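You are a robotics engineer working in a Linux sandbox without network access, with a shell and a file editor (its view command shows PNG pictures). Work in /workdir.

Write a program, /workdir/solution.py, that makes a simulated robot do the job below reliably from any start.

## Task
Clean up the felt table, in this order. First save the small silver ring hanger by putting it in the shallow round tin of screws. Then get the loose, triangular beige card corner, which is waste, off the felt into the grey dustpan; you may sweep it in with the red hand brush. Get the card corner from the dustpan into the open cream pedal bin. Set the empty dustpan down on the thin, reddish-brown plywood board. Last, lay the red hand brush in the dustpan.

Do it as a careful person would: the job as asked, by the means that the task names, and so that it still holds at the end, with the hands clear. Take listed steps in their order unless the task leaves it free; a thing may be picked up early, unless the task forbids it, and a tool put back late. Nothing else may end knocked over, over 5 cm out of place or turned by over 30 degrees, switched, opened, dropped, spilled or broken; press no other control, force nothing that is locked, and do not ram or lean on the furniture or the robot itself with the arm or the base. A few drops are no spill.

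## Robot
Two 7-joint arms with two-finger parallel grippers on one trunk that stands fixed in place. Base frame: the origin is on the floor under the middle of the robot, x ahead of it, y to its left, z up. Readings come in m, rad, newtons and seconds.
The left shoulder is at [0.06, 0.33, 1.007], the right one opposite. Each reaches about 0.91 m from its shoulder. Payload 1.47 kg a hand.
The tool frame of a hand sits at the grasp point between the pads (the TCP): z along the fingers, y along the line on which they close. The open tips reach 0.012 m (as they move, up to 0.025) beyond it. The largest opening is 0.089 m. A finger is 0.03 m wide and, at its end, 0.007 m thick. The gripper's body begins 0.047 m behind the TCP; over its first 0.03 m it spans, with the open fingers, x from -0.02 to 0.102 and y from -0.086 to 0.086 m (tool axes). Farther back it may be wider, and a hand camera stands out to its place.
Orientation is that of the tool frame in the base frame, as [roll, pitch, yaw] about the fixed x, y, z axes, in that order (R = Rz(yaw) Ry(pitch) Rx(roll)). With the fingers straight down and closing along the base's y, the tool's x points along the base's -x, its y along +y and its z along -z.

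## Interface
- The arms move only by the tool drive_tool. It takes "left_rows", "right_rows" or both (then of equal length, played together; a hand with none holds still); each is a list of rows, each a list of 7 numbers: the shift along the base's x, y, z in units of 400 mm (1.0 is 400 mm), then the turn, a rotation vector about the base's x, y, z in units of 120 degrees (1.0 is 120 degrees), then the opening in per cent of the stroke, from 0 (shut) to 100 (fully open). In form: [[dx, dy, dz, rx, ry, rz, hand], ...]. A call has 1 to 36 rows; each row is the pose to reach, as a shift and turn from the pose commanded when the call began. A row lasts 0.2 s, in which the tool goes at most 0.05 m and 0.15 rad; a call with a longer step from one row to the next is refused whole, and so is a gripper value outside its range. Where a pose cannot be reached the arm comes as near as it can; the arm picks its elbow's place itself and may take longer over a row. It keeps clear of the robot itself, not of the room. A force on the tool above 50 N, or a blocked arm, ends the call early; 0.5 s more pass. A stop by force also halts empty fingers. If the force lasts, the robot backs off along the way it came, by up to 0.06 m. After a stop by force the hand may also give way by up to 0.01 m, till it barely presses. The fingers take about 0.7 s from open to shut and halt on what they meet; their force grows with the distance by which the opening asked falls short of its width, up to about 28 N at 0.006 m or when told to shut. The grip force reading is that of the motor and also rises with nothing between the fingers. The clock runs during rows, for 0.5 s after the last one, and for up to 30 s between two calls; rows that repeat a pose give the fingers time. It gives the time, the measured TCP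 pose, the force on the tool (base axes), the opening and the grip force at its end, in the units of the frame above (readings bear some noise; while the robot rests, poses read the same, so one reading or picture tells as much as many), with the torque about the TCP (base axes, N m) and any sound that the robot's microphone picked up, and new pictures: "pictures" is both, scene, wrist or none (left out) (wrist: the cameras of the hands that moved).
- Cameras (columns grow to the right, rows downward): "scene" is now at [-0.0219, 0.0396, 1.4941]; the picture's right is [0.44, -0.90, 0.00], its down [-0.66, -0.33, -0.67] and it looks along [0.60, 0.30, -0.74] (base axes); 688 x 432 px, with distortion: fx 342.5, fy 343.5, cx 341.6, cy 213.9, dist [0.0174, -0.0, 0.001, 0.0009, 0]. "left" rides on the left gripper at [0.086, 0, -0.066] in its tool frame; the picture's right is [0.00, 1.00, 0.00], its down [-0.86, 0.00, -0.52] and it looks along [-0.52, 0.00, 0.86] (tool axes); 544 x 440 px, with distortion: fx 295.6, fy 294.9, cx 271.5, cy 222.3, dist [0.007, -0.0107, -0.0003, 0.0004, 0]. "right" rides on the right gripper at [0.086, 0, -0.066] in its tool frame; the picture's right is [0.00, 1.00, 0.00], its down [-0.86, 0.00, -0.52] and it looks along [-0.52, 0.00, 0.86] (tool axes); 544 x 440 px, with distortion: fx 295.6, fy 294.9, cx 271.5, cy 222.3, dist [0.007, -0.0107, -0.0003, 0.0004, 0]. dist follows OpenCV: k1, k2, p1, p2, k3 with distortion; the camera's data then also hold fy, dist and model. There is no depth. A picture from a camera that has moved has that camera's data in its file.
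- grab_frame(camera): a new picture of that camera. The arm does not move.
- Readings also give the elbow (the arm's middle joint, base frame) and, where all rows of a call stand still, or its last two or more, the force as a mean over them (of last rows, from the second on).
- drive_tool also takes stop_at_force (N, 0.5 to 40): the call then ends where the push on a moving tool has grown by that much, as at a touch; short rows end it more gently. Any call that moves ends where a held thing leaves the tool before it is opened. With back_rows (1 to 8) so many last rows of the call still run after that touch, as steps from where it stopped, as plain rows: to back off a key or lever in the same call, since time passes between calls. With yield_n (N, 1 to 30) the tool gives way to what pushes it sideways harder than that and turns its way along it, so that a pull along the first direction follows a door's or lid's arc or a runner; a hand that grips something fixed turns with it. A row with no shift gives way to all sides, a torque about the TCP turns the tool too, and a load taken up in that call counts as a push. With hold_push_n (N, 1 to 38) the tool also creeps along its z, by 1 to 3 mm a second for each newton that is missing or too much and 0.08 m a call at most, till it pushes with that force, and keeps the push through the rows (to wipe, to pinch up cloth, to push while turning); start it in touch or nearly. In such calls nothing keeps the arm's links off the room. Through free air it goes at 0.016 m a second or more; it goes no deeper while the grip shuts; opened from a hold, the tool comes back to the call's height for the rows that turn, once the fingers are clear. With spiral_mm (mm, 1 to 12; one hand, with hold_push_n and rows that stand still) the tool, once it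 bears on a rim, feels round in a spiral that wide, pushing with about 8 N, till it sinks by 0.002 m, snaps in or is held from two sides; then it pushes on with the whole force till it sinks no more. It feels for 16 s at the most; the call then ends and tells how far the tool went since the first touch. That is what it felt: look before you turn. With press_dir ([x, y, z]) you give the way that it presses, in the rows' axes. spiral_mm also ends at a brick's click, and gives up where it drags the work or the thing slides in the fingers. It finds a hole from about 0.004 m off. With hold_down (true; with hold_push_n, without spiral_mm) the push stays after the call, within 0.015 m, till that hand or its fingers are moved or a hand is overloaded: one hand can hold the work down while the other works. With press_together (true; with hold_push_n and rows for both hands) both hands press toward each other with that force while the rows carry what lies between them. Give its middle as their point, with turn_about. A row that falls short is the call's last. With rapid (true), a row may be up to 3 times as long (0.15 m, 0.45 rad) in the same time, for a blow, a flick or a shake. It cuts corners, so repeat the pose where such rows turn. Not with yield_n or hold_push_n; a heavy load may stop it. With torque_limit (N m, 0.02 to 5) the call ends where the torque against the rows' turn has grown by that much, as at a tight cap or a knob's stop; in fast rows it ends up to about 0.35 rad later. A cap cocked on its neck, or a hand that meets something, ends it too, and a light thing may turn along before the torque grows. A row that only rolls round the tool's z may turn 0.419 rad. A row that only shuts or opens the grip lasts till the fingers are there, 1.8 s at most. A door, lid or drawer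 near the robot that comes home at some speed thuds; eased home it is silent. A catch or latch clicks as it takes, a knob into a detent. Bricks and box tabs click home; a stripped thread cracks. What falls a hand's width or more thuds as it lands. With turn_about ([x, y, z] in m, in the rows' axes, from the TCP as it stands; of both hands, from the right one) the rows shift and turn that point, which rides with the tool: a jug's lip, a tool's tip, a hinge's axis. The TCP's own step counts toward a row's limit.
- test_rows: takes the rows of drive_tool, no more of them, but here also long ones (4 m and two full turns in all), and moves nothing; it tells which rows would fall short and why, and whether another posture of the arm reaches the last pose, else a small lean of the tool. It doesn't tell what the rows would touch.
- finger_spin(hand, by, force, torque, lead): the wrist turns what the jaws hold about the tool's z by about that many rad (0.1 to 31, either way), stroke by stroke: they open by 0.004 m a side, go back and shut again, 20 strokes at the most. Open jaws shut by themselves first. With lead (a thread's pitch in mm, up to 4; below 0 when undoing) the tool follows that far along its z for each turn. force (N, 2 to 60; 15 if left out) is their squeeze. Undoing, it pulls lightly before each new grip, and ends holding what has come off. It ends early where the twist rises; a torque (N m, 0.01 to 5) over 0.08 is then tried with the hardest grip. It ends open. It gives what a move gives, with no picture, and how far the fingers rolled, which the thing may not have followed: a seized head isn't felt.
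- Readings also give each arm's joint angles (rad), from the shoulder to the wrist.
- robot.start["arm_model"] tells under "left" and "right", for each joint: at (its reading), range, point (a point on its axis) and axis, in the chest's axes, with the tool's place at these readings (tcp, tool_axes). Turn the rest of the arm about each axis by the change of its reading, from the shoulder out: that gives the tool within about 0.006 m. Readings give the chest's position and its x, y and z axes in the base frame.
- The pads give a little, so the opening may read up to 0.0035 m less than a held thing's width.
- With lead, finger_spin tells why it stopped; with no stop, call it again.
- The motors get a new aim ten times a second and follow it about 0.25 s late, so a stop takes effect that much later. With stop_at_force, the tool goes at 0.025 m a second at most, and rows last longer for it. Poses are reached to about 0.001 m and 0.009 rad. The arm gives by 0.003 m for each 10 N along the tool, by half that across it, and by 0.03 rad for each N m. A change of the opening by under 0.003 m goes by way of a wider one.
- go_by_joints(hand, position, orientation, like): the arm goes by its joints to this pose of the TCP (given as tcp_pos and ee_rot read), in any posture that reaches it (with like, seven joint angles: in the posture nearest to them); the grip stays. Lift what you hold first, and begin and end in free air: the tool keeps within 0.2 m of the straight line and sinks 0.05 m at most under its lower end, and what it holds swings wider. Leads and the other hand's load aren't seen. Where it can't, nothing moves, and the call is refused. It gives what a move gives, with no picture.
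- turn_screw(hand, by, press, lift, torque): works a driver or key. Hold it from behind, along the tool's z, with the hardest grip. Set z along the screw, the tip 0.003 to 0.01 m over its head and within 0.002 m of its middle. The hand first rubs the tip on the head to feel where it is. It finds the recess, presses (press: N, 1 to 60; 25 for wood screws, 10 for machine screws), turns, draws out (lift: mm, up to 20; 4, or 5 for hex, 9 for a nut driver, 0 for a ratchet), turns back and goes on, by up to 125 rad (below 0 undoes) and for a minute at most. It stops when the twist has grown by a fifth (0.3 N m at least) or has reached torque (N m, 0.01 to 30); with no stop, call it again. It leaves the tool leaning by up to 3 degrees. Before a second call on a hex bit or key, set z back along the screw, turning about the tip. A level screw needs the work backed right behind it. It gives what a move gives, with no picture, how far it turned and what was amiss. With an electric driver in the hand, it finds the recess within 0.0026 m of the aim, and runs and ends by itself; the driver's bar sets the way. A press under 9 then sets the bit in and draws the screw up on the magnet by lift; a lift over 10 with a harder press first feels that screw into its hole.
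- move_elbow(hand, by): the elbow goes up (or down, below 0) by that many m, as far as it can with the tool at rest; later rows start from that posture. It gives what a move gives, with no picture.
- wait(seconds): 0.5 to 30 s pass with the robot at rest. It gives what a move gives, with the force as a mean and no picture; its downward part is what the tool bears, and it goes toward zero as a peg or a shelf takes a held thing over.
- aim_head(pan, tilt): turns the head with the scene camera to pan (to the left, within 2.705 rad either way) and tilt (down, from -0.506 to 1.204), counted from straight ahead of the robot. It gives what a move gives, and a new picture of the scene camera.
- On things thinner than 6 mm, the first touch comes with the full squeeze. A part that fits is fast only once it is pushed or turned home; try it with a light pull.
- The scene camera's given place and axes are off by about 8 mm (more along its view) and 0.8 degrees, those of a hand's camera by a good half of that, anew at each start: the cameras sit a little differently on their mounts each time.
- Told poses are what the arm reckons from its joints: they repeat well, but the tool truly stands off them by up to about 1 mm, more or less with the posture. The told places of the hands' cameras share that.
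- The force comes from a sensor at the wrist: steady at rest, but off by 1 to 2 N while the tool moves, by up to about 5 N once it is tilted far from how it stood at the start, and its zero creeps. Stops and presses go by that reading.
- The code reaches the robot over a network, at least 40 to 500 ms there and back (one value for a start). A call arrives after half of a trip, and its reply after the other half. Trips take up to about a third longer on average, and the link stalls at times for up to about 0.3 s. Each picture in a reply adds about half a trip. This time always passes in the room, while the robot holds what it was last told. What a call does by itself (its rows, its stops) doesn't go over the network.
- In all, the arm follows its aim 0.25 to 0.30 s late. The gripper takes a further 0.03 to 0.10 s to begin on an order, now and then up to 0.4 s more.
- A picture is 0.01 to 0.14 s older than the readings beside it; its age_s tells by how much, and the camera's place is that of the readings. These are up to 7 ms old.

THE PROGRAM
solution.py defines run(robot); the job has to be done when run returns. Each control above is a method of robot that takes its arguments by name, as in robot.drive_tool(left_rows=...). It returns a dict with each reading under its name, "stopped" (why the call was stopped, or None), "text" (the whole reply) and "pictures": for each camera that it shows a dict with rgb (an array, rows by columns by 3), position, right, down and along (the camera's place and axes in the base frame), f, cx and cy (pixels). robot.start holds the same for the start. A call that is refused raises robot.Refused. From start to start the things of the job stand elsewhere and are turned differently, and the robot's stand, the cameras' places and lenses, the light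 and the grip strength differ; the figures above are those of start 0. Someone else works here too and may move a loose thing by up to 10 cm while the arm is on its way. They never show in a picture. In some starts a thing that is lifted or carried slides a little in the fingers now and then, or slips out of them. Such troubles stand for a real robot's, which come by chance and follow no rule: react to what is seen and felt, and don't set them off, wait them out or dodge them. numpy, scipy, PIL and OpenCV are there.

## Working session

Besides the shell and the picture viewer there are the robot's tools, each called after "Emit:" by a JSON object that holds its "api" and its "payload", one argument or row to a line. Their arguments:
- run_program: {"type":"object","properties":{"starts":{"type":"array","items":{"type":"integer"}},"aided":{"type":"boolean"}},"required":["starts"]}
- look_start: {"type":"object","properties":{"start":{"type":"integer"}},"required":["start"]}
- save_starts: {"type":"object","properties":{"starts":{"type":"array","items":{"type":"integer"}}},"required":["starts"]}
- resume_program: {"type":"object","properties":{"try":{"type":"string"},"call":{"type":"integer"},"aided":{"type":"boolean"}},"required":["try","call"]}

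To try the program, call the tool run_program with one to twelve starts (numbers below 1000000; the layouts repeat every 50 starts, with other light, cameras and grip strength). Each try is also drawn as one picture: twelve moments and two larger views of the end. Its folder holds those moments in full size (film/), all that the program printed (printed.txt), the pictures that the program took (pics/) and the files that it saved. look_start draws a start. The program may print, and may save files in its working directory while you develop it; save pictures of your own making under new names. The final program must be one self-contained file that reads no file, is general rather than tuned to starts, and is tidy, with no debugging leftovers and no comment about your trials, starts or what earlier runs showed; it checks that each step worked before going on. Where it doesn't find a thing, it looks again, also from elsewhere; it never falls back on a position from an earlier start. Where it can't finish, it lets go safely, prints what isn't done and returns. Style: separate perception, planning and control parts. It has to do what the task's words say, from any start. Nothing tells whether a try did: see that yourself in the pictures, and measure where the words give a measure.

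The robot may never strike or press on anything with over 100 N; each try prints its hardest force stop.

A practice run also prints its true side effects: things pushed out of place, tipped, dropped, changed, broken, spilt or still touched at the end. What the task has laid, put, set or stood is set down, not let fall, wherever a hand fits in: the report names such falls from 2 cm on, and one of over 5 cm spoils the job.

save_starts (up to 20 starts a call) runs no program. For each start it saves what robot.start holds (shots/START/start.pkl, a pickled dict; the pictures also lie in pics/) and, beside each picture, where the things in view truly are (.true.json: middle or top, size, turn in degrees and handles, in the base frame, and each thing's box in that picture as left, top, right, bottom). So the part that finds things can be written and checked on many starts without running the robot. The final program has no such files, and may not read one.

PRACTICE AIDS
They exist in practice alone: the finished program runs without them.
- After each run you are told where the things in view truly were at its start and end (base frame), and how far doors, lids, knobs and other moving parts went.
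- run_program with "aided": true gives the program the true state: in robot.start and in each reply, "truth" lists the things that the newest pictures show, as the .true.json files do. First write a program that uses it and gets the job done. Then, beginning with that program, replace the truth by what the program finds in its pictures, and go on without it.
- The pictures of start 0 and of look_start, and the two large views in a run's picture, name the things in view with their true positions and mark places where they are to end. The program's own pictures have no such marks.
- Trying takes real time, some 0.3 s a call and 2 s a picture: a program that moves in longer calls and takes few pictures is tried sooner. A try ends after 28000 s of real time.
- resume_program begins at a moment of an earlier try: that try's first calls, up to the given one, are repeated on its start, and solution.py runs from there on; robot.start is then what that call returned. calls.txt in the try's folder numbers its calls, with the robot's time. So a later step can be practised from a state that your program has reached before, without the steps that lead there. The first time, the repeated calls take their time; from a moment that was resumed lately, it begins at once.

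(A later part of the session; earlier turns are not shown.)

View /workdir/view/a.png

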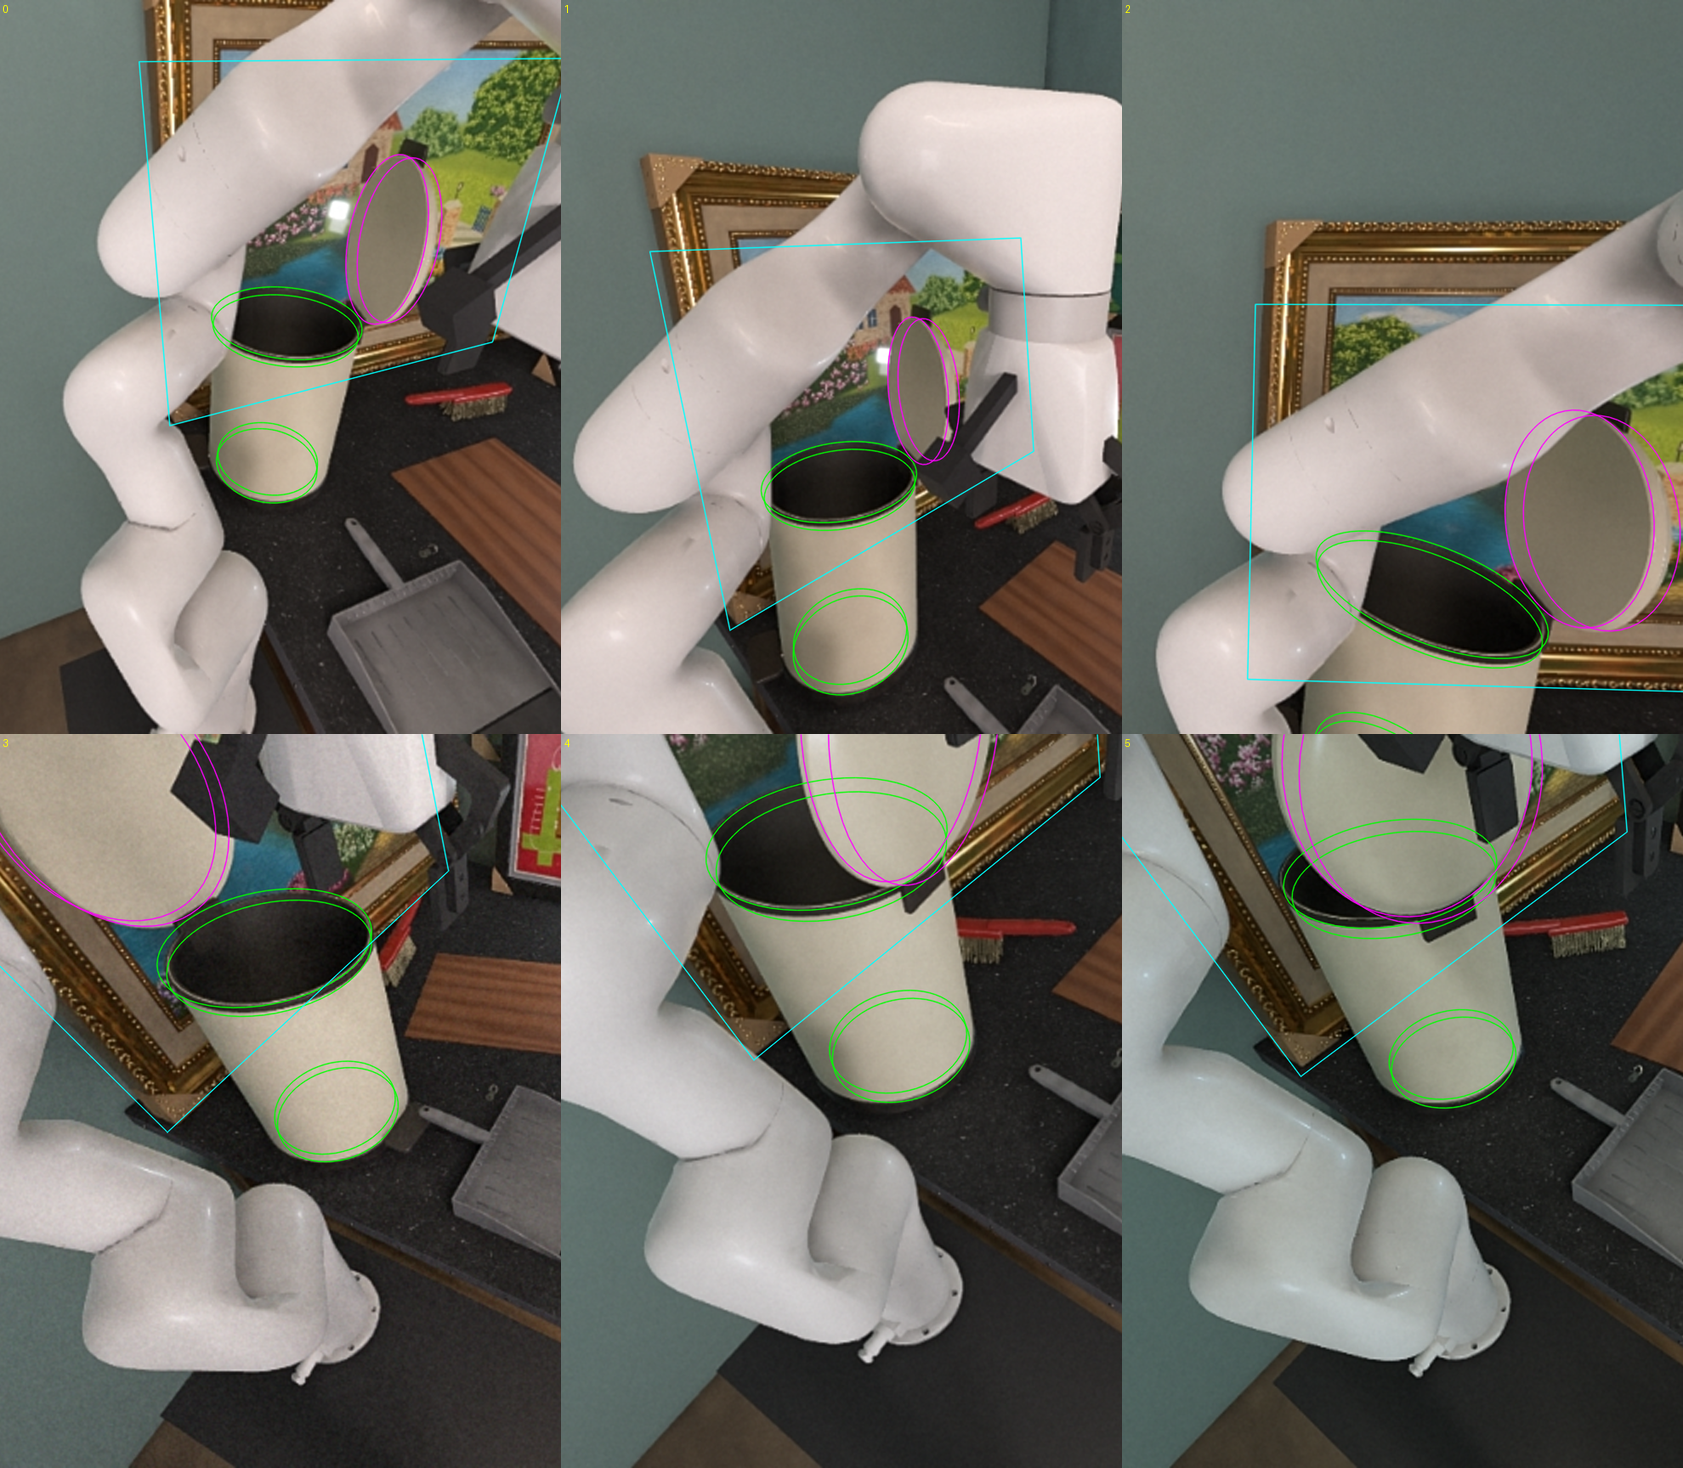

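```bash
cd /workdir; ls; ls dev dev/src runs; cat dev/src/00_head.py; cat dev/src/10_arm.py
```

```text
__pycache__
dev
pics
runs
shots
solution.py
start0
view
dev:
carve.py
col0.py
colors.py
common.py
err1.pkl
exp2.py
exp3.py
exp4.py
exp5.py
gen3.py
kin0.py
mk.sh
mont.py
ovl.py
poses3.py
src
summ.py
summ2.py
tcal.py
tgeo.py
tgeo2.py
vox.pkl
watchdog.py
x0.py
zero.py

dev/src:
00_head.py
10_arm.py
30_view.py

runs:
003_start1
004_start1
005_start18
006_start18
007_start18
008_start13
"""Clean up the felt table.

The hanger goes into the screw tin, the card corner into the dustpan and from there into the
pedal bin, the dustpan onto the plywood board, and the brush into the dustpan.

Parts: geometry, models of the robot and the things, perception, planning, control, the job.
All lengths are in metres and all angles in radians, in the robot's base frame.
"""
from collections import namedtuple
from functools import cached_property

import cv2
import numpy as np
from scipy.optimize import least_squares
from scipy.spatial.transform import Rotation

TABLE = 0.80
UP = np.array([0.0, 0.0, 1.0])
HANDS = ("left", "right")


class Trouble(Exception):
    """A step that cannot be done as planned."""


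# ======================================================================================
# Geometry
# ======================================================================================

def turn(angle, i, j):
    """Rotation matrices that turn axis i toward axis j."""
    angle = np.asarray(angle, float)
    out = np.zeros(angle.shape + (3, 3))
    out[..., i, i] = out[..., j, j] = np.cos(angle)
    out[..., j, i] = np.sin(angle)
    out[..., i, j] = -out[..., j, i]
    out[..., 3 - i - j, 3 - i - j] = 1.0
    return out


def rot_x(angle):
    return turn(angle, 1, 2)


def rot_y(angle):
    return turn(angle, 2, 0)


def rot_z(angle):
    return turn(angle, 0, 1)


def wrap(angle):
    return (angle + np.pi) % (2 * np.pi) - np.pi


def norm(v):
    return np.linalg.norm(v, axis=-1)


def unit(v):
    v = np.asarray(v, float)
    return v / norm(v)[..., None]


def heading(angle):
    return np.array([np.cos(angle), np.sin(angle), 0.0])


def bearing(v):
    return np.arctan2(v[1], v[0])


class Pose(namedtuple("Pose", "p R")):
    """A place and an orientation; a @ b chains two of them."""

    @staticmethod
    def flat(x, y, yaw, z=TABLE):
        return Pose(np.array([x, y, z], float), rot_z(yaw))

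    def __matmul__(self, other):
        return Pose(self.p + self.R @ other.p, self.R @ other.R)

    def inverse(self):
        return Pose(-self.p @ self.R, self.R.T)

    def place(self, points):
        return np.asarray(points, float) @ self.R.T + self.p

    def local(self, points):
        return (np.asarray(points, float) - self.p) @ self.R

    def shifted(self, by):
        return Pose(self.p + by, self.R)

    def raised(self, by):
        return self.shifted(by * UP)

    def turn_to(self, other):
        return Rotation.from_matrix(other.R @ self.R.T).as_rotvec()

    def toward(self, other, share):
        spin = Rotation.from_rotvec(self.turn_to(other) * share).as_matrix()
        return Pose(self.p + (other.p - self.p) * share, spin @ self.R)

    @property
    def yaw(self):
        return bearing(self.R[:, 0])


def line_of_poses(start, end, step, turn_step):
    """Evenly spaced poses after start, up to and including end."""
    count = int(max(norm(end.p - start.p) / step, norm(start.turn_to(end)) / turn_step)) + 1
    return [start.toward(end, k / count) for k in range(1, count + 1)]


def box(x0, x1, y0, y1, z0, z1):
    return np.array([(x, y, z) for x in (x0, x1) for y in (y0, y1) for z in (z0, z1)])


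def ring(radius, z, count=28):
    a = np.linspace(0, 2 * np.pi, count, endpoint=False)
    return np.stack([radius * np.cos(a), radius * np.sin(a), np.full(count, z)], 1)


def box_distance(points, low, high):
    """Signed distance of points from an axis-aligned box."""
    d = np.maximum(low - points, points - high)
    return norm(np.maximum(d, 0)) + np.minimum(d.max(-1), 0)


# ======================================================================================
# Model of the robot
# ======================================================================================

SHOULDER = {"left": np.array([0.06, 0.33, 1.007]), "right": np.array([0.06, -0.33, 1.007])}
JOINT_SIGN = {"left": np.array([-1.0, 1, -1, 1, -1, 1, -1]), "right": np.ones(7)}
JOINT_LOW = np.array([-3.054, -2.024, -3.054, -0.052, -3.054, -1.658, -3.054])
JOINT_HIGH = np.array([3.054, 2.059, 3.054, 3.159, 3.054, 3.106, 3.054])
UPPER_ARM = np.array([0.0525, 0.0, 0.293])
FOREARM = np.array([-0.0775, 0.0, 0.3425])
WRIST_TO_TCP = np.array([-0.076, 0.0, 0.2468])
TOOL_FLIP = np.diag([-1.0, -1.0, 1.0])
FINGERS_DOWN = np.diag([-1.0, 1.0, -1.0])
FULL_OPENING = 0.089
HAND_CAMERA = Pose(np.array([0.086, 0.0, -0.066]),
                   np.array([[0.0, -0.856, -0.517], [1.0, 0.0, 0.0], [0.0, -0.517, 0.856]]))
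HEAD = np.array([-0.10, 0.0, 1.55])

# Balls (x, y, z, radius) that enclose each link of the left arm; the right arm is its mirror.
LINK_BALLS = [np.array(balls) for balls in (
    [(0, 0, -.2, .066), (0, 0, -.13, .064), (0, 0, -.06, .066), (0, 0, 0, .064)],
    [(0, -.083, 0, .058), (0, -.088, .055, .052), (0, -.083, .11, .056), (0, -.04, .11, .053),
     (0, 0, .11, .054), (0, 0, .16, .052)],
    [(-.0525, 0, -.09, .051), (-.048, 0, -.045, .053), (-.025, -.01, -.01, .06),
     (0, -.02, 0, .053), (0, .025, 0, .05)],
    [(0, .073, 0, .051), (-.038, .076, .048, .047), (-.0775, .068, .095, .051),
     (-.0775, .03, .1, .05), (-.0775, 0, .1, .048), (-.0775, 0, .145, .048)],
    [(0, 0, -.16, .047), (0, .012, -.12, .044), (0, .045, -.085, .04), (0, .056, -.045, .039),
     (0, .053, 0, .047)],
    [(0, .01, 0, .046), (0, -.02, 0, .045), (-.04, -.005, .005, .049), (-.08, 0, 0, .048),
     (-.076, 0, .045, .045), (-.076, 0, .085, .043)],
)]
PALM_BALLS = np.array([
    (0, 0, -.155, .043), (0, .012, -.122, .044), (0, -.012, -.122, .044), (0, .022, -.092, .037),
    (0, -.022, -.092, .037), (0, .028, -.068, .029), (0, -.028, -.068, .029), (0, 0, -.068, .029),
    (-.038, 0, -.1, .028), (.094, 0, -.076, .026), (.07, 0, -.098, .015), (.05, 0, -.112, .015)])


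def tip_reach(opening):
    """How far the fingertips stand beyond the TCP."""
    return np.interp(opening, [0, .022, .044, .067, .089], [.025, .0255, .0238, .0195, .0123])


def hand_balls(opening):
    """Balls that enclose the gripper and its camera, in the tool frame."""
    tip, half = tip_reach(opening), opening / 2
    finger = [(x, half + .004, tip - back, .007)
              for x in (-.009, 0, .009) for back in (.007, .019, .031)]
    finger += [(0, half + .011, tip - .042, .016), (0, .044 + .3 * opening, tip - .076, .017),
               (0, .028 + .4 * opening, tip - .06, .016)]
    finger = np.array(finger)
    return np.vstack([PALM_BALLS, finger, finger * [1, -1, 1, 1]])


def link_frames(hand, joints):
    """Origins and axes of the six links and of the tool, for any batch of joint angles."""
    q = np.asarray(joints) * JOINT_SIGN[hand]
    axes = [rot_z(q[..., 0])]
    for k in range(1, 7):
        axes.append(axes[-1] @ (rot_y if k % 2 else rot_z)(q[..., k]))
    axes[6] = axes[6] @ TOOL_FLIP
    shoulder = np.broadcast_to(SHOULDER[hand], q.shape[:-1] + (3,))
    elbow = shoulder + axes[2] @ UPPER_ARM
    wrist = elbow + axes[3] @ FOREARM
    tcp = wrist + axes[5] @ WRIST_TO_TCP
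    return list(zip((shoulder, shoulder, elbow, elbow, wrist, wrist, tcp), axes))


def tool_pose(hand, joints):
    return Pose(*link_frames(hand, joints)[6])


def arm_balls(hand, joints, tool_balls):
    """Centres and radii of the balls round an arm, and the link that each belongs to."""
    mirror = [1, 1 if hand == "left" else -1, 1, 1]
    groups = [balls * mirror for balls in LINK_BALLS] + [tool_balls]
    centres = [origin[..., None, :] + balls[:, :3] @ np.swapaxes(axes, -1, -2)
               for (origin, axes), balls in zip(link_frames(hand, joints), groups)]
    link = np.repeat(np.arange(7), [len(balls) for balls in groups])
    return np.concatenate(centres, -2), np.vstack(groups)[:, 3], link


def joint_room(joints):
    """The least distance of any joint from its stops."""
    return np.minimum(joints - JOINT_LOW, JOINT_HIGH - joints).min(-1)


def postures(hand, pose, count=72):
    """Joint angles that reach a tool pose, in closed form for a spread of last-joint angles."""
    q7 = np.linspace(-2.85, 2.85, count)
    axes6 = pose.R @ TOOL_FLIP @ rot_z(-q7)
    reach = pose.p - axes6 @ WRIST_TO_TCP - SHOULDER[hand]
    upper, fore = norm(UPPER_ARM), norm(FOREARM)
    cosine = (norm(reach) ** 2 - upper ** 2 - fore ** 2) / (2 * upper * fore)
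    straight = np.arctan2(UPPER_ARM[0], UPPER_ARM[2]) - np.arctan2(FOREARM[0], FOREARM[2])
    q4 = straight + np.arccos(np.clip(cosine, -1, 1))
    in4 = rot_y(-q4) @ UPPER_ARM + FOREARM
    in6 = np.einsum("nji,nj->ni", axes6, reach)
    ratio = in4[:, 2] / np.hypot(in6[:, 0], in6[:, 2])
    ok = (abs(cosine) < 1) & (abs(ratio) < 1)
    q7, q4, axes6, in4, in6, ratio = (a[ok] for a in (q7, q4, axes6, in4, in6, ratio))
    found = []
    for wrist_side in (1, -1):
        q6 = wrap(wrist_side * np.arccos(ratio) - np.arctan2(in6[:, 0], in6[:, 2]))
        in5 = np.einsum("nij,nj->ni", rot_y(q6), in6)
        q5 = wrap(np.arctan2(in4[:, 1], in4[:, 0]) - np.arctan2(in5[:, 1], in5[:, 0]))
        axes3 = axes6 @ rot_y(-q6) @ rot_z(-q5) @ rot_y(-q4)
        for side in (1, -1):
            q1 = np.arctan2(side * axes3[:, 1, 2], side * axes3[:, 0, 2])
            q2 = side * np.arccos(np.clip(axes3[:, 2, 2], -1, 1))
            q3 = np.arctan2(side * axes3[:, 2, 1], -side * axes3[:, 2, 0])
            found.append(np.stack([q1, q2, q3, q4, q5, q6, q7], 1))
    found = np.concatenate(found) * JOINT_SIGN[hand]
    return found[joint_room(found) > 0.2]


def follow(hand, joints, poses):
    """The joint angles along a line of poses when the joints move as little as they can.

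    Takes a batch of start postures. Returns the angles at each pose and the worst miss.
    """
    q = np.array(joints, float)
    track, miss = [], np.zeros(len(q))
    for pose in poses:
        for sweep in range(4):
            frames = link_frames(hand, q)
            tcp, axes = frames[6]
            spin = 0.5 * np.cross(axes, pose.R, axis=-2).sum(-1)
            error = np.concatenate([pose.p - tcp, 0.3 * spin], -1)
            if sweep == 3 or norm(error).max() < 3e-4:
                break
            axis = np.stack([R[..., 1 if k % 2 else 2] for k, (_, R) in enumerate(frames)], 1)
            axis = axis * JOINT_SIGN[hand][:, None]
            lever = tcp[:, None] - np.stack([origin for origin, _ in frames], 1)
            jac = np.concatenate([np.cross(axis, lever), 0.3 * axis], -1)
            gram = np.swapaxes(jac, 1, 2) @ jac + 3e-5 * np.eye(6)
            q = q + np.clip((jac @ np.linalg.solve(gram, error[..., None]))[..., 0], -0.4, 0.4)
        track.append(q)
        miss = np.maximum(miss, norm(error))
    return np.stack(track, 1), miss
```

```bash
cd /workdir; cat dev/src/30_view.py; cat dev/common.py; cat dev/mk.sh dev/watchdog.py; cat dev/mont.py; cat dev/tgeo.py
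```

```text
# ======================================================================================
# Perception: cameras
# ======================================================================================

class Grid:
    """A raster laid over a level plane; rows run along x and columns along y."""

    def __init__(self, low, high, cell):
        self.low, self.cell = np.array(low[:2], float), cell
        self.shape = tuple(np.ceil((np.array(high[:2]) - self.low) / cell).astype(int))

    def points(self, z):
        x, y = (self.low[k] + self.cell * np.arange(self.shape[k]) for k in (0, 1))
        return np.stack(np.broadcast_arrays(x[:, None], y[None, :], z), -1)

    def point(self, row, col, z):
        return np.stack(np.broadcast_arrays(self.low[0] + self.cell * np.asarray(row),
                                            self.low[1] + self.cell * np.asarray(col), z), -1)

    def index(self, points):
        """Rows and columns of points, held within the raster."""
        at = np.round((np.asarray(points)[..., :2] - self.low) / self.cell).astype(int)
        return np.clip(at[..., 0], 0, self.shape[0] - 1), np.clip(at[..., 1], 0, self.shape[1] - 1)


def blur(image, sigma):
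    return cv2.GaussianBlur(np.asarray(image, np.float32), (0, 0), sigma)


def grow(mask, by):
    """Dilate a mask by so many pixels, or erode it if that is below zero."""
    disc = cv2.getStructuringElement(cv2.MORPH_ELLIPSE, (2 * abs(by) + 1,) * 2)
    return (cv2.dilate if by > 0 else cv2.erode)(mask.astype(np.uint8), disc) > 0


class View:
    """One picture, with the camera's place and the parts of it that the robot hides."""

    def __init__(self, camera, picture, mounts, robot_balls):
        self.camera, self.mounts, self.rgb = camera, mounts, picture["rgb"]
        axes = np.stack([picture[k] for k in ("right", "down", "along")], 1)
        self.told = Pose(np.array(picture["position"]), Rotation.from_matrix(axes).as_matrix())
        self.focal = np.array([picture["f"], picture.get("fy", picture["f"])])
        self.centre = np.array([picture["cx"], picture["cy"]])
        self.dist = np.array(picture.get("dist", np.zeros(5)), float)
        self.size = self.rgb.shape[:2]
        self.free = ~self.cover(self.told, *robot_balls)

    @property
    def pose(self):
        return self.told @ self.mounts.offset[self.camera]

    def pixels(self, local):
        """Pixels of points given in the camera's frame; those out of sight lie far outside."""
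        depth = np.maximum(local[..., 2], 0.01)
        x, y = np.clip(local[..., 0] / depth, -2.2, 2.2), np.clip(local[..., 1] / depth, -2.2, 2.2)
        r2 = np.minimum(x * x + y * y, 2.0)
        k1, k2, p1, p2 = self.dist[:4]
        scale = 1 + r2 * (k1 + k2 * r2)
        bent = np.stack([x * scale + 2 * p1 * x * y + p2 * (r2 + 2 * x * x),
                         y * scale + 2 * p2 * x * y + p1 * (r2 + 2 * y * y)], -1)
        return bent * self.focal + self.centre

    def project(self, points):
        return self.pixels(self.pose.local(points))

    def rays(self, pixels):
        """Directions of pixels in the camera's frame."""
        normal = (np.asarray(pixels, float).reshape(-1, 1, 2) - self.centre) / self.focal
        flat = cv2.undistortPoints(normal, np.eye(3), self.dist).reshape(-1, 2)
        return np.column_stack([flat, np.ones(len(flat))])

    def on_plane(self, pixels, z):
        return meet_plane(self.pose, self.rays(pixels), z)

    def cover(self, camera, centres, radii):
        """The mask of the pixels that balls cover."""
        mask = np.zeros(self.size, np.uint8)
        for centre, radius in zip(camera.local(centres), radii):
            if centre[2] > 0.3 * radius and norm(centre) > 1.2 * radius:
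                side = unit(np.cross(centre, [0.01, 1.0, 0.0]))
                axes = np.stack([side, np.cross(unit(centre), side), unit(centre)])
                wide = radius / np.sqrt(1 - (radius / norm(centre)) ** 2)
                outline = self.pixels(centre + ring(wide, 0, 12) @ axes)
                cv2.fillConvexPoly(mask, cv2.convexHull(np.round(outline).astype(np.int32)), 1)
        return mask > 0

    def sample(self, image, points):
        """The values of an image at a raster of points, and zero where these are out of sight."""
        uv = self.project(points).astype(np.float32)
        return cv2.remap(np.asarray(image, np.float32), uv[..., 0], uv[..., 1], cv2.INTER_LINEAR)

    @cached_property
    def colour(self):
        """Logarithms of brightness, red over green and green over blue, all taken from the felt's."""
        r, g, b = np.moveaxis(np.log(blur(self.rgb, 0.6) + 5), 2, 0)
        colour = np.stack([(r + 2 * g + b) / 4, r - g, g - b])
        rows, cols = (a.ravel() for a in np.mgrid[0:self.size[0]:6, 0:self.size[1]:6])
        spots = self.on_plane(np.stack([cols, rows], 1), TABLE)
        near = self.free[rows, cols] & (spots[:, 0] > 0.15) & (norm(spots[:, :2]) < 1.2)
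        values = colour[:, rows, cols].T
        grey = near & (abs(values[:, 1:] - 0.04).max(1) < 0.13) & (values[:, 0] < np.log(105))
        if grey.sum() < 40:
            return colour - np.array([np.log(50), 0.05, 0.04], np.float32)[:, None, None]
        values = values[grey]
        values = values[values[:, 0] < np.percentile(values[:, 0], 25) + 0.5]
        return colour - np.median(values, 0)[:, None, None]

    @cached_property
    def felt(self):
        """The mask of what looks like felt."""
        light, red, yellow = (cv2.medianBlur(np.ascontiguousarray(c), 5) for c in self.colour)
        return (light < 0.5) & (abs(red) < 0.1) & (yellow < 0.1) & (yellow > -0.25)


def meet_plane(camera, rays, z):
    world = rays @ camera.R.T
    return camera.p + world * ((z - camera.p[2]) / np.minimum(world[:, 2], -1e-3))[:, None]


class Mounts:
    """Finds how each camera truly sits, by making all pictures agree on the felt's speckles."""

    CAMERAS = ("scene", "left", "right")
    SPREAD = np.array([[.006, .006, .010, .010, .010, .010]] + [[.003, .003, .005, .005, .005, .005]] * 2)
    GRID = Grid((0.0, -1.2), (1.3, 1.2), 0.002)
    PATCH, SEARCH = 22, 26

    def __init__(self):
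        self.errors = np.zeros((3, 6))
        self.offset = self.offsets(self.errors)
        self.maps, self.ties = [], []

    def offsets(self, errors):
        return {camera: Pose(e[:3], Rotation.from_rotvec(e[3:]).as_matrix())
                for camera, e in zip(self.CAMERAS, errors)}

    def speckles(self, view):
        """The fine pattern of the felt, seen from above, and where it is in plain sight."""
        points = self.GRID.points(TABLE)
        light = view.sample(view.colour[0], points)
        pattern = np.clip(blur(light, 0.9) - blur(light, 3.5), -0.12, 0.12)
        near = norm(points - view.pose.p) < 1.35
        plain = (view.sample(grow(view.free & ~grow(grow(~view.felt, -3), 4), -2), points) > 0.99) & near
        return pattern * plain, plain

    def add(self, view):
        """Tie a picture to the earlier ones, and solve for the mounts again."""
        pattern, plain = self.speckles(view)
        entry = (view, view.pose, pattern, plain)
        shared = [np.count_nonzero(plain & other[3]) for other in self.maps]
        for k in np.argsort(shared)[::-1][:4]:
            self.tie(entry, self.maps[k])
        self.maps.append(entry)
        if self.ties:
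            fit = least_squares(self.misfit, (self.errors / self.SPREAD).ravel(), max_nfev=15)
            self.errors = fit.x.reshape(3, 6) * self.SPREAD
            self.offset = self.offsets(self.errors)

    def tie(self, first, second):
        half, reach = self.PATCH, self.PATCH + self.SEARCH
        share = cv2.blur((first[3] & second[3]).astype(np.float32), (2 * half + 1,) * 2)
        rows, cols = np.nonzero(share[reach:-reach:half, reach:-reach:half] > 0.8)
        pairs = []
        for k in np.unique(np.linspace(0, len(rows) - 1, min(len(rows), 70)).astype(int)):
            row, col = reach + rows[k] * half, reach + cols[k] * half
            patch = first[2][row - half:row + half + 1, col - half:col + half + 1]
            field = second[2][row - reach:row + reach + 1, col - reach:col + reach + 1]
            score = cv2.matchTemplate(field, patch, cv2.TM_CCORR_NORMED)
            r, c = np.unravel_index(score.argmax(), score.shape)
            if 0 < r < len(score) - 1 and 0 < c < len(score) - 1 and score[r, c] > 5 * score.std():
                dr, dc = (0.5 * (a - b) / (a + b - 2 * score[r, c]) for a, b in (
                    (score[r - 1, c], score[r + 1, c]), (score[r, c - 1], score[r, c + 1])))
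                pairs.append((row, col, row + r + dr - self.SEARCH, col + c + dc - self.SEARCH))
        if len(pairs) >= 4:
            pairs = np.array(pairs)
            self.ties.append([(view, pose.local(self.GRID.point(*pairs[:, k:k + 2].T, TABLE)))
                              for k, (view, pose, _, _) in ((0, first), (2, second))])

    def misfit(self, scaled):
        offset = self.offsets(scaled.reshape(3, 6) * self.SPREAD)
        parts = [scaled]
        for tie in self.ties:
            a, b = (meet_plane(view.told @ offset[view.camera], rays, TABLE) for view, rays in tie)
            gap = (a - b)[:, :2].ravel() / 0.003
            parts.append(gap / (1 + gap ** 2) ** 0.3 * min(1.0, np.sqrt(15 / len(a))))
        return np.concatenate(parts)

import pickle,json,glob,os
import numpy as np
def load(s):
    d=pickle.load(open(f'/workdir/shots/{s}/start.pkl','rb'))
    T={}
    for c in ('scene','left','right'):
        for t in json.load(open(f'/workdir/shots/{s}/pics/000_{c}.true.json'))['things']: T[t['name']]=t
    return d,T
def starts(): return sorted(int(os.path.basename(p)) for p in glob.glob('/workdir/shots/*'))
import cv2
def proj(p,X):
    X=np.asarray(X,float);d=X-p['position'];z=d@p['along'];x=d@p['right']/z;y=d@p['down']/z;k=p['dist'];r2=x*x+y*y;f=1+k[0]*r2+k[1]*r2*r2
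    u=p['f']*(x*f+2*k[2]*x*y+k[3]*(r2+2*x*x))+p['cx'];v=p['fy']*(y*f+k[2]*(r2+2*y*y)+2*k[3]*x*y)+p['cy']
    bad=(z<0.02)|(r2>2.5)
    return np.stack([np.where(bad,-99,u),np.where(bad,-99,v)],-1)
def ray(p,uv):
    K=np.array([[p['f'],0,p['cx']],[0,p['fy'],p['cy']],[0,0,1]]);n=cv2.undistortPoints(np.array(uv,float).reshape(-1,1,2),K,np.array(p['dist'],float)).reshape(-1,2)
    return n[:,:1]*p['right']+n[:,1:]*p['down']+p['along']
def onz(p,uv,z):
    r=ray(p,uv);return p['position']+r*((z-p['position'][2])/r[:,2])[:,None]
def tri(obs):
    A=np.zeros((3,3));b=np.zeros(3)
    for p,uv in obs:
        r=ray(p,[uv])[0];r/=np.linalg.norm(r);M=np.eye(3)-np.outer(r,r);A+=M;b+=M@p['position']
    X=np.linalg.solve(A,b);return X,[float(np.linalg.norm(proj(p,X)-uv).round(1)) for p,uv in obs]
def ortho(p,x0,x1,y0,y1,res,z=0.8,grid=0.1):
    xs=np.arange(x1,x0,-res);ys=np.arange(y1,y0,-res);X=np.stack(np.broadcast_arrays(xs[:,None],ys[None],z),-1);uv=proj(p,X).astype(np.float32)
    im=cv2.remap(p['rgb'],uv[...,0],uv[...,1],cv2.INTER_LINEAR)
    if grid:
        for x in np.arange(np.ceil(x0/grid)*grid,x1,grid):
            r=int(round((x1-x)/res));im[max(r,0):r+1,::3]=(0,255,255);cv2.putText(im,'%.2f'%x,(0,r),0,0.35,(255,255,0))
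        for y in np.arange(np.ceil(y0/grid)*grid,y1,grid):
            c=int(round((y1-y)/res));im[::3,max(c,0):c+1]=(0,255,255);cv2.putText(im,'%.2f'%y,(c,10),0,0.35,(255,255,0))
    return im
def loadpic(f):
    p=json.load(open(f[:-4]+'.json'));p={k:(np.array(v) if isinstance(v,list) else v) for k,v in p.items()};p['rgb']=cv2.imread(f)[...,::-1].copy();return p
def src():
    return ''.join(open(f).read() for f in sorted(glob.glob('/workdir/dev/src/*.py')))
def module():
    import types,sys
    open('/tmp/sol_mod.py','w').write(src());m=types.ModuleType('sol');exec(compile(src(),'/tmp/sol_mod.py','exec'),m.__dict__);return m
def balls_of(S,r):
    C=[];R=[]
    if 'left_joint angles' not in r:
        c,p=list(r['pictures'].items())[0]
        if c=='scene': return np.zeros((0,3)),np.zeros(0)
        tool=S.Pose(p['position'],np.stack([p['right'],p['down'],p['along']],1))@S.HAND_CAMERA.inverse();b=S.hand_balls(0.089)
        return tool.place(b[:,:3]),b[:,3]*1.1+0.003
    for h in S.HANDS:
        c,rr,_=S.arm_balls(h,np.array(r[h+'_joint angles']),S.hand_balls(r[h+'_gripper_width']));C.append(c);R.append(rr)
    return np.vstack(C),np.concatenate(R)*1.1+0.003
#!/bin/bash
# usage: mk.sh seconds file...
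s=$1; shift
( cat "$@"; echo; echo "WATCHDOG_S = $s"; cat /workdir/dev/watchdog.py ) > /workdir/solution.py
python3 -m py_compile /workdir/solution.py

import threading as _th, os as _os, sys as _sys
_inner_run = run
def run(robot):
    def _die():
        print('WATCHDOG: too long'); _sys.stdout.flush(); _os._exit(3)
    _t = _th.Timer(WATCHDOG_S, _die); _t.daemon = True; _t.start()
    try:
        _inner_run(robot)
    finally:
        _t.cancel()
import sys,glob
from PIL import Image,ImageDraw
def mont(files,out,cols=3,scale=1.0,labels=None):
    ims=[Image.open(f).convert('RGB') if isinstance(f,str) else Image.fromarray(f) for f in files]
    w=int(max(i.width for i in ims)*scale);h=int(max(i.height for i in ims)*scale)
    W=Image.new('RGB',(w*cols,h*((len(ims)+cols-1)//cols)))
    for k,i in enumerate(ims):
        i=i.resize((int(i.width*scale),int(i.height*scale)),Image.LANCZOS if scale<1 else Image.BICUBIC)
        l=labels[k] if labels else (files[k].split('/')[-1] if isinstance(files[k],str) else str(k))
        ImageDraw.Draw(i).text((3,3),str(l),fill=(255,255,0))
        W.paste(i,(w*(k%cols),h*(k//cols)))
    W.save(out)
if __name__=='__main__':
    mont(sys.argv[4:],sys.argv[1],int(sys.argv[2]),float(sys.argv[3]))
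import sys,time; sys.path.insert(0,'/workdir/dev')
from common import *; from mont import mont
S=module();np.set_printoptions(precision=4,suppress=True,linewidth=200)
def views(s,run):
    d,T=load(s);L=[d]+pickle.load(open(f'runs/{run}/log.pkl','rb'));M=S.Mounts();V=[]
    for r in L:
        for c,p in r['pictures'].items():
            v=S.View(c,p,M,balls_of(S,r));M.add(v);V.append(v)
    return V,T
def rect(v,pose,axes,fixed,lo,hi,res=0.0005,grid=0.02):
    "picture rectified on a plane of the thing's frame"
    a=np.arange(lo[0],hi[0],res);b=np.arange(hi[1],lo[1],-res);P=np.full((len(b),len(a),3),float(fixed));P[...,axes[0]]=a[None];P[...,axes[1]]=b[:,None]
    im=np.clip(v.sample(v.rgb,pose.place(P))*1.4,0,255).astype(np.uint8)
    for t in np.arange(-0.4,0.7,grid):
        c=int(round((t-lo[0])/res));r=int(round((hi[1]-t)/res))
        if 0<=c<im.shape[1]: im[::5,c]=(0,255,255);cv2.putText(im,'%d'%round(t*1000),(c,im.shape[0]-3),0,0.33,(255,255,0))
        if 0<=r<im.shape[0]: im[r,::5]=(0,255,255);cv2.putText(im,'%d'%round(t*1000),(0,r),0,0.33,(255,255,0))
    return im
def tp(t): return S.Pose.flat(*t['centre'][:2],np.radians(t['yaw']))
if __name__=='__main__':
    V,T=views(1,'004_start1');pan=tp(T['dustpan'])
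    mont([rect(V[10],pan,(0,1),0.003,(-.19,-.14),(.19,.14)),rect(V[10],pan,(0,1),0.056,(-.19,-.14),(.19,.14)),rect(V[11],pan,(0,1),0.056,(-.19,-.14),(.19,.14)),rect(V[12],pan,(0,1),0.056,(-.19,-.14),(.19,.14)),
      rect(V[11],pan,(0,2),-0.1225,(-.19,-.02),(.19,.1)),rect(V[15],pan,(1,2),-0.05,(-.14,-.02),(.14,.1))],'view/a.png',2,1)
    V,T=views(13,'008_start13');br=tp(T['hand brush'])
    mont([rect(V[11],br,(0,2),0,(-.16,-.02),(.16,.1)),rect(V[11],br,(0,2),-0.016,(-.16,-.02),(.16,.1)),rect(V[12],br,(0,1),0.07,(-.16,-.06),(.16,.06)),rect(V[13],br,(0,1),0.07,(-.16,-.06),(.16,.06))],'view/b.png',2,1.3)
```

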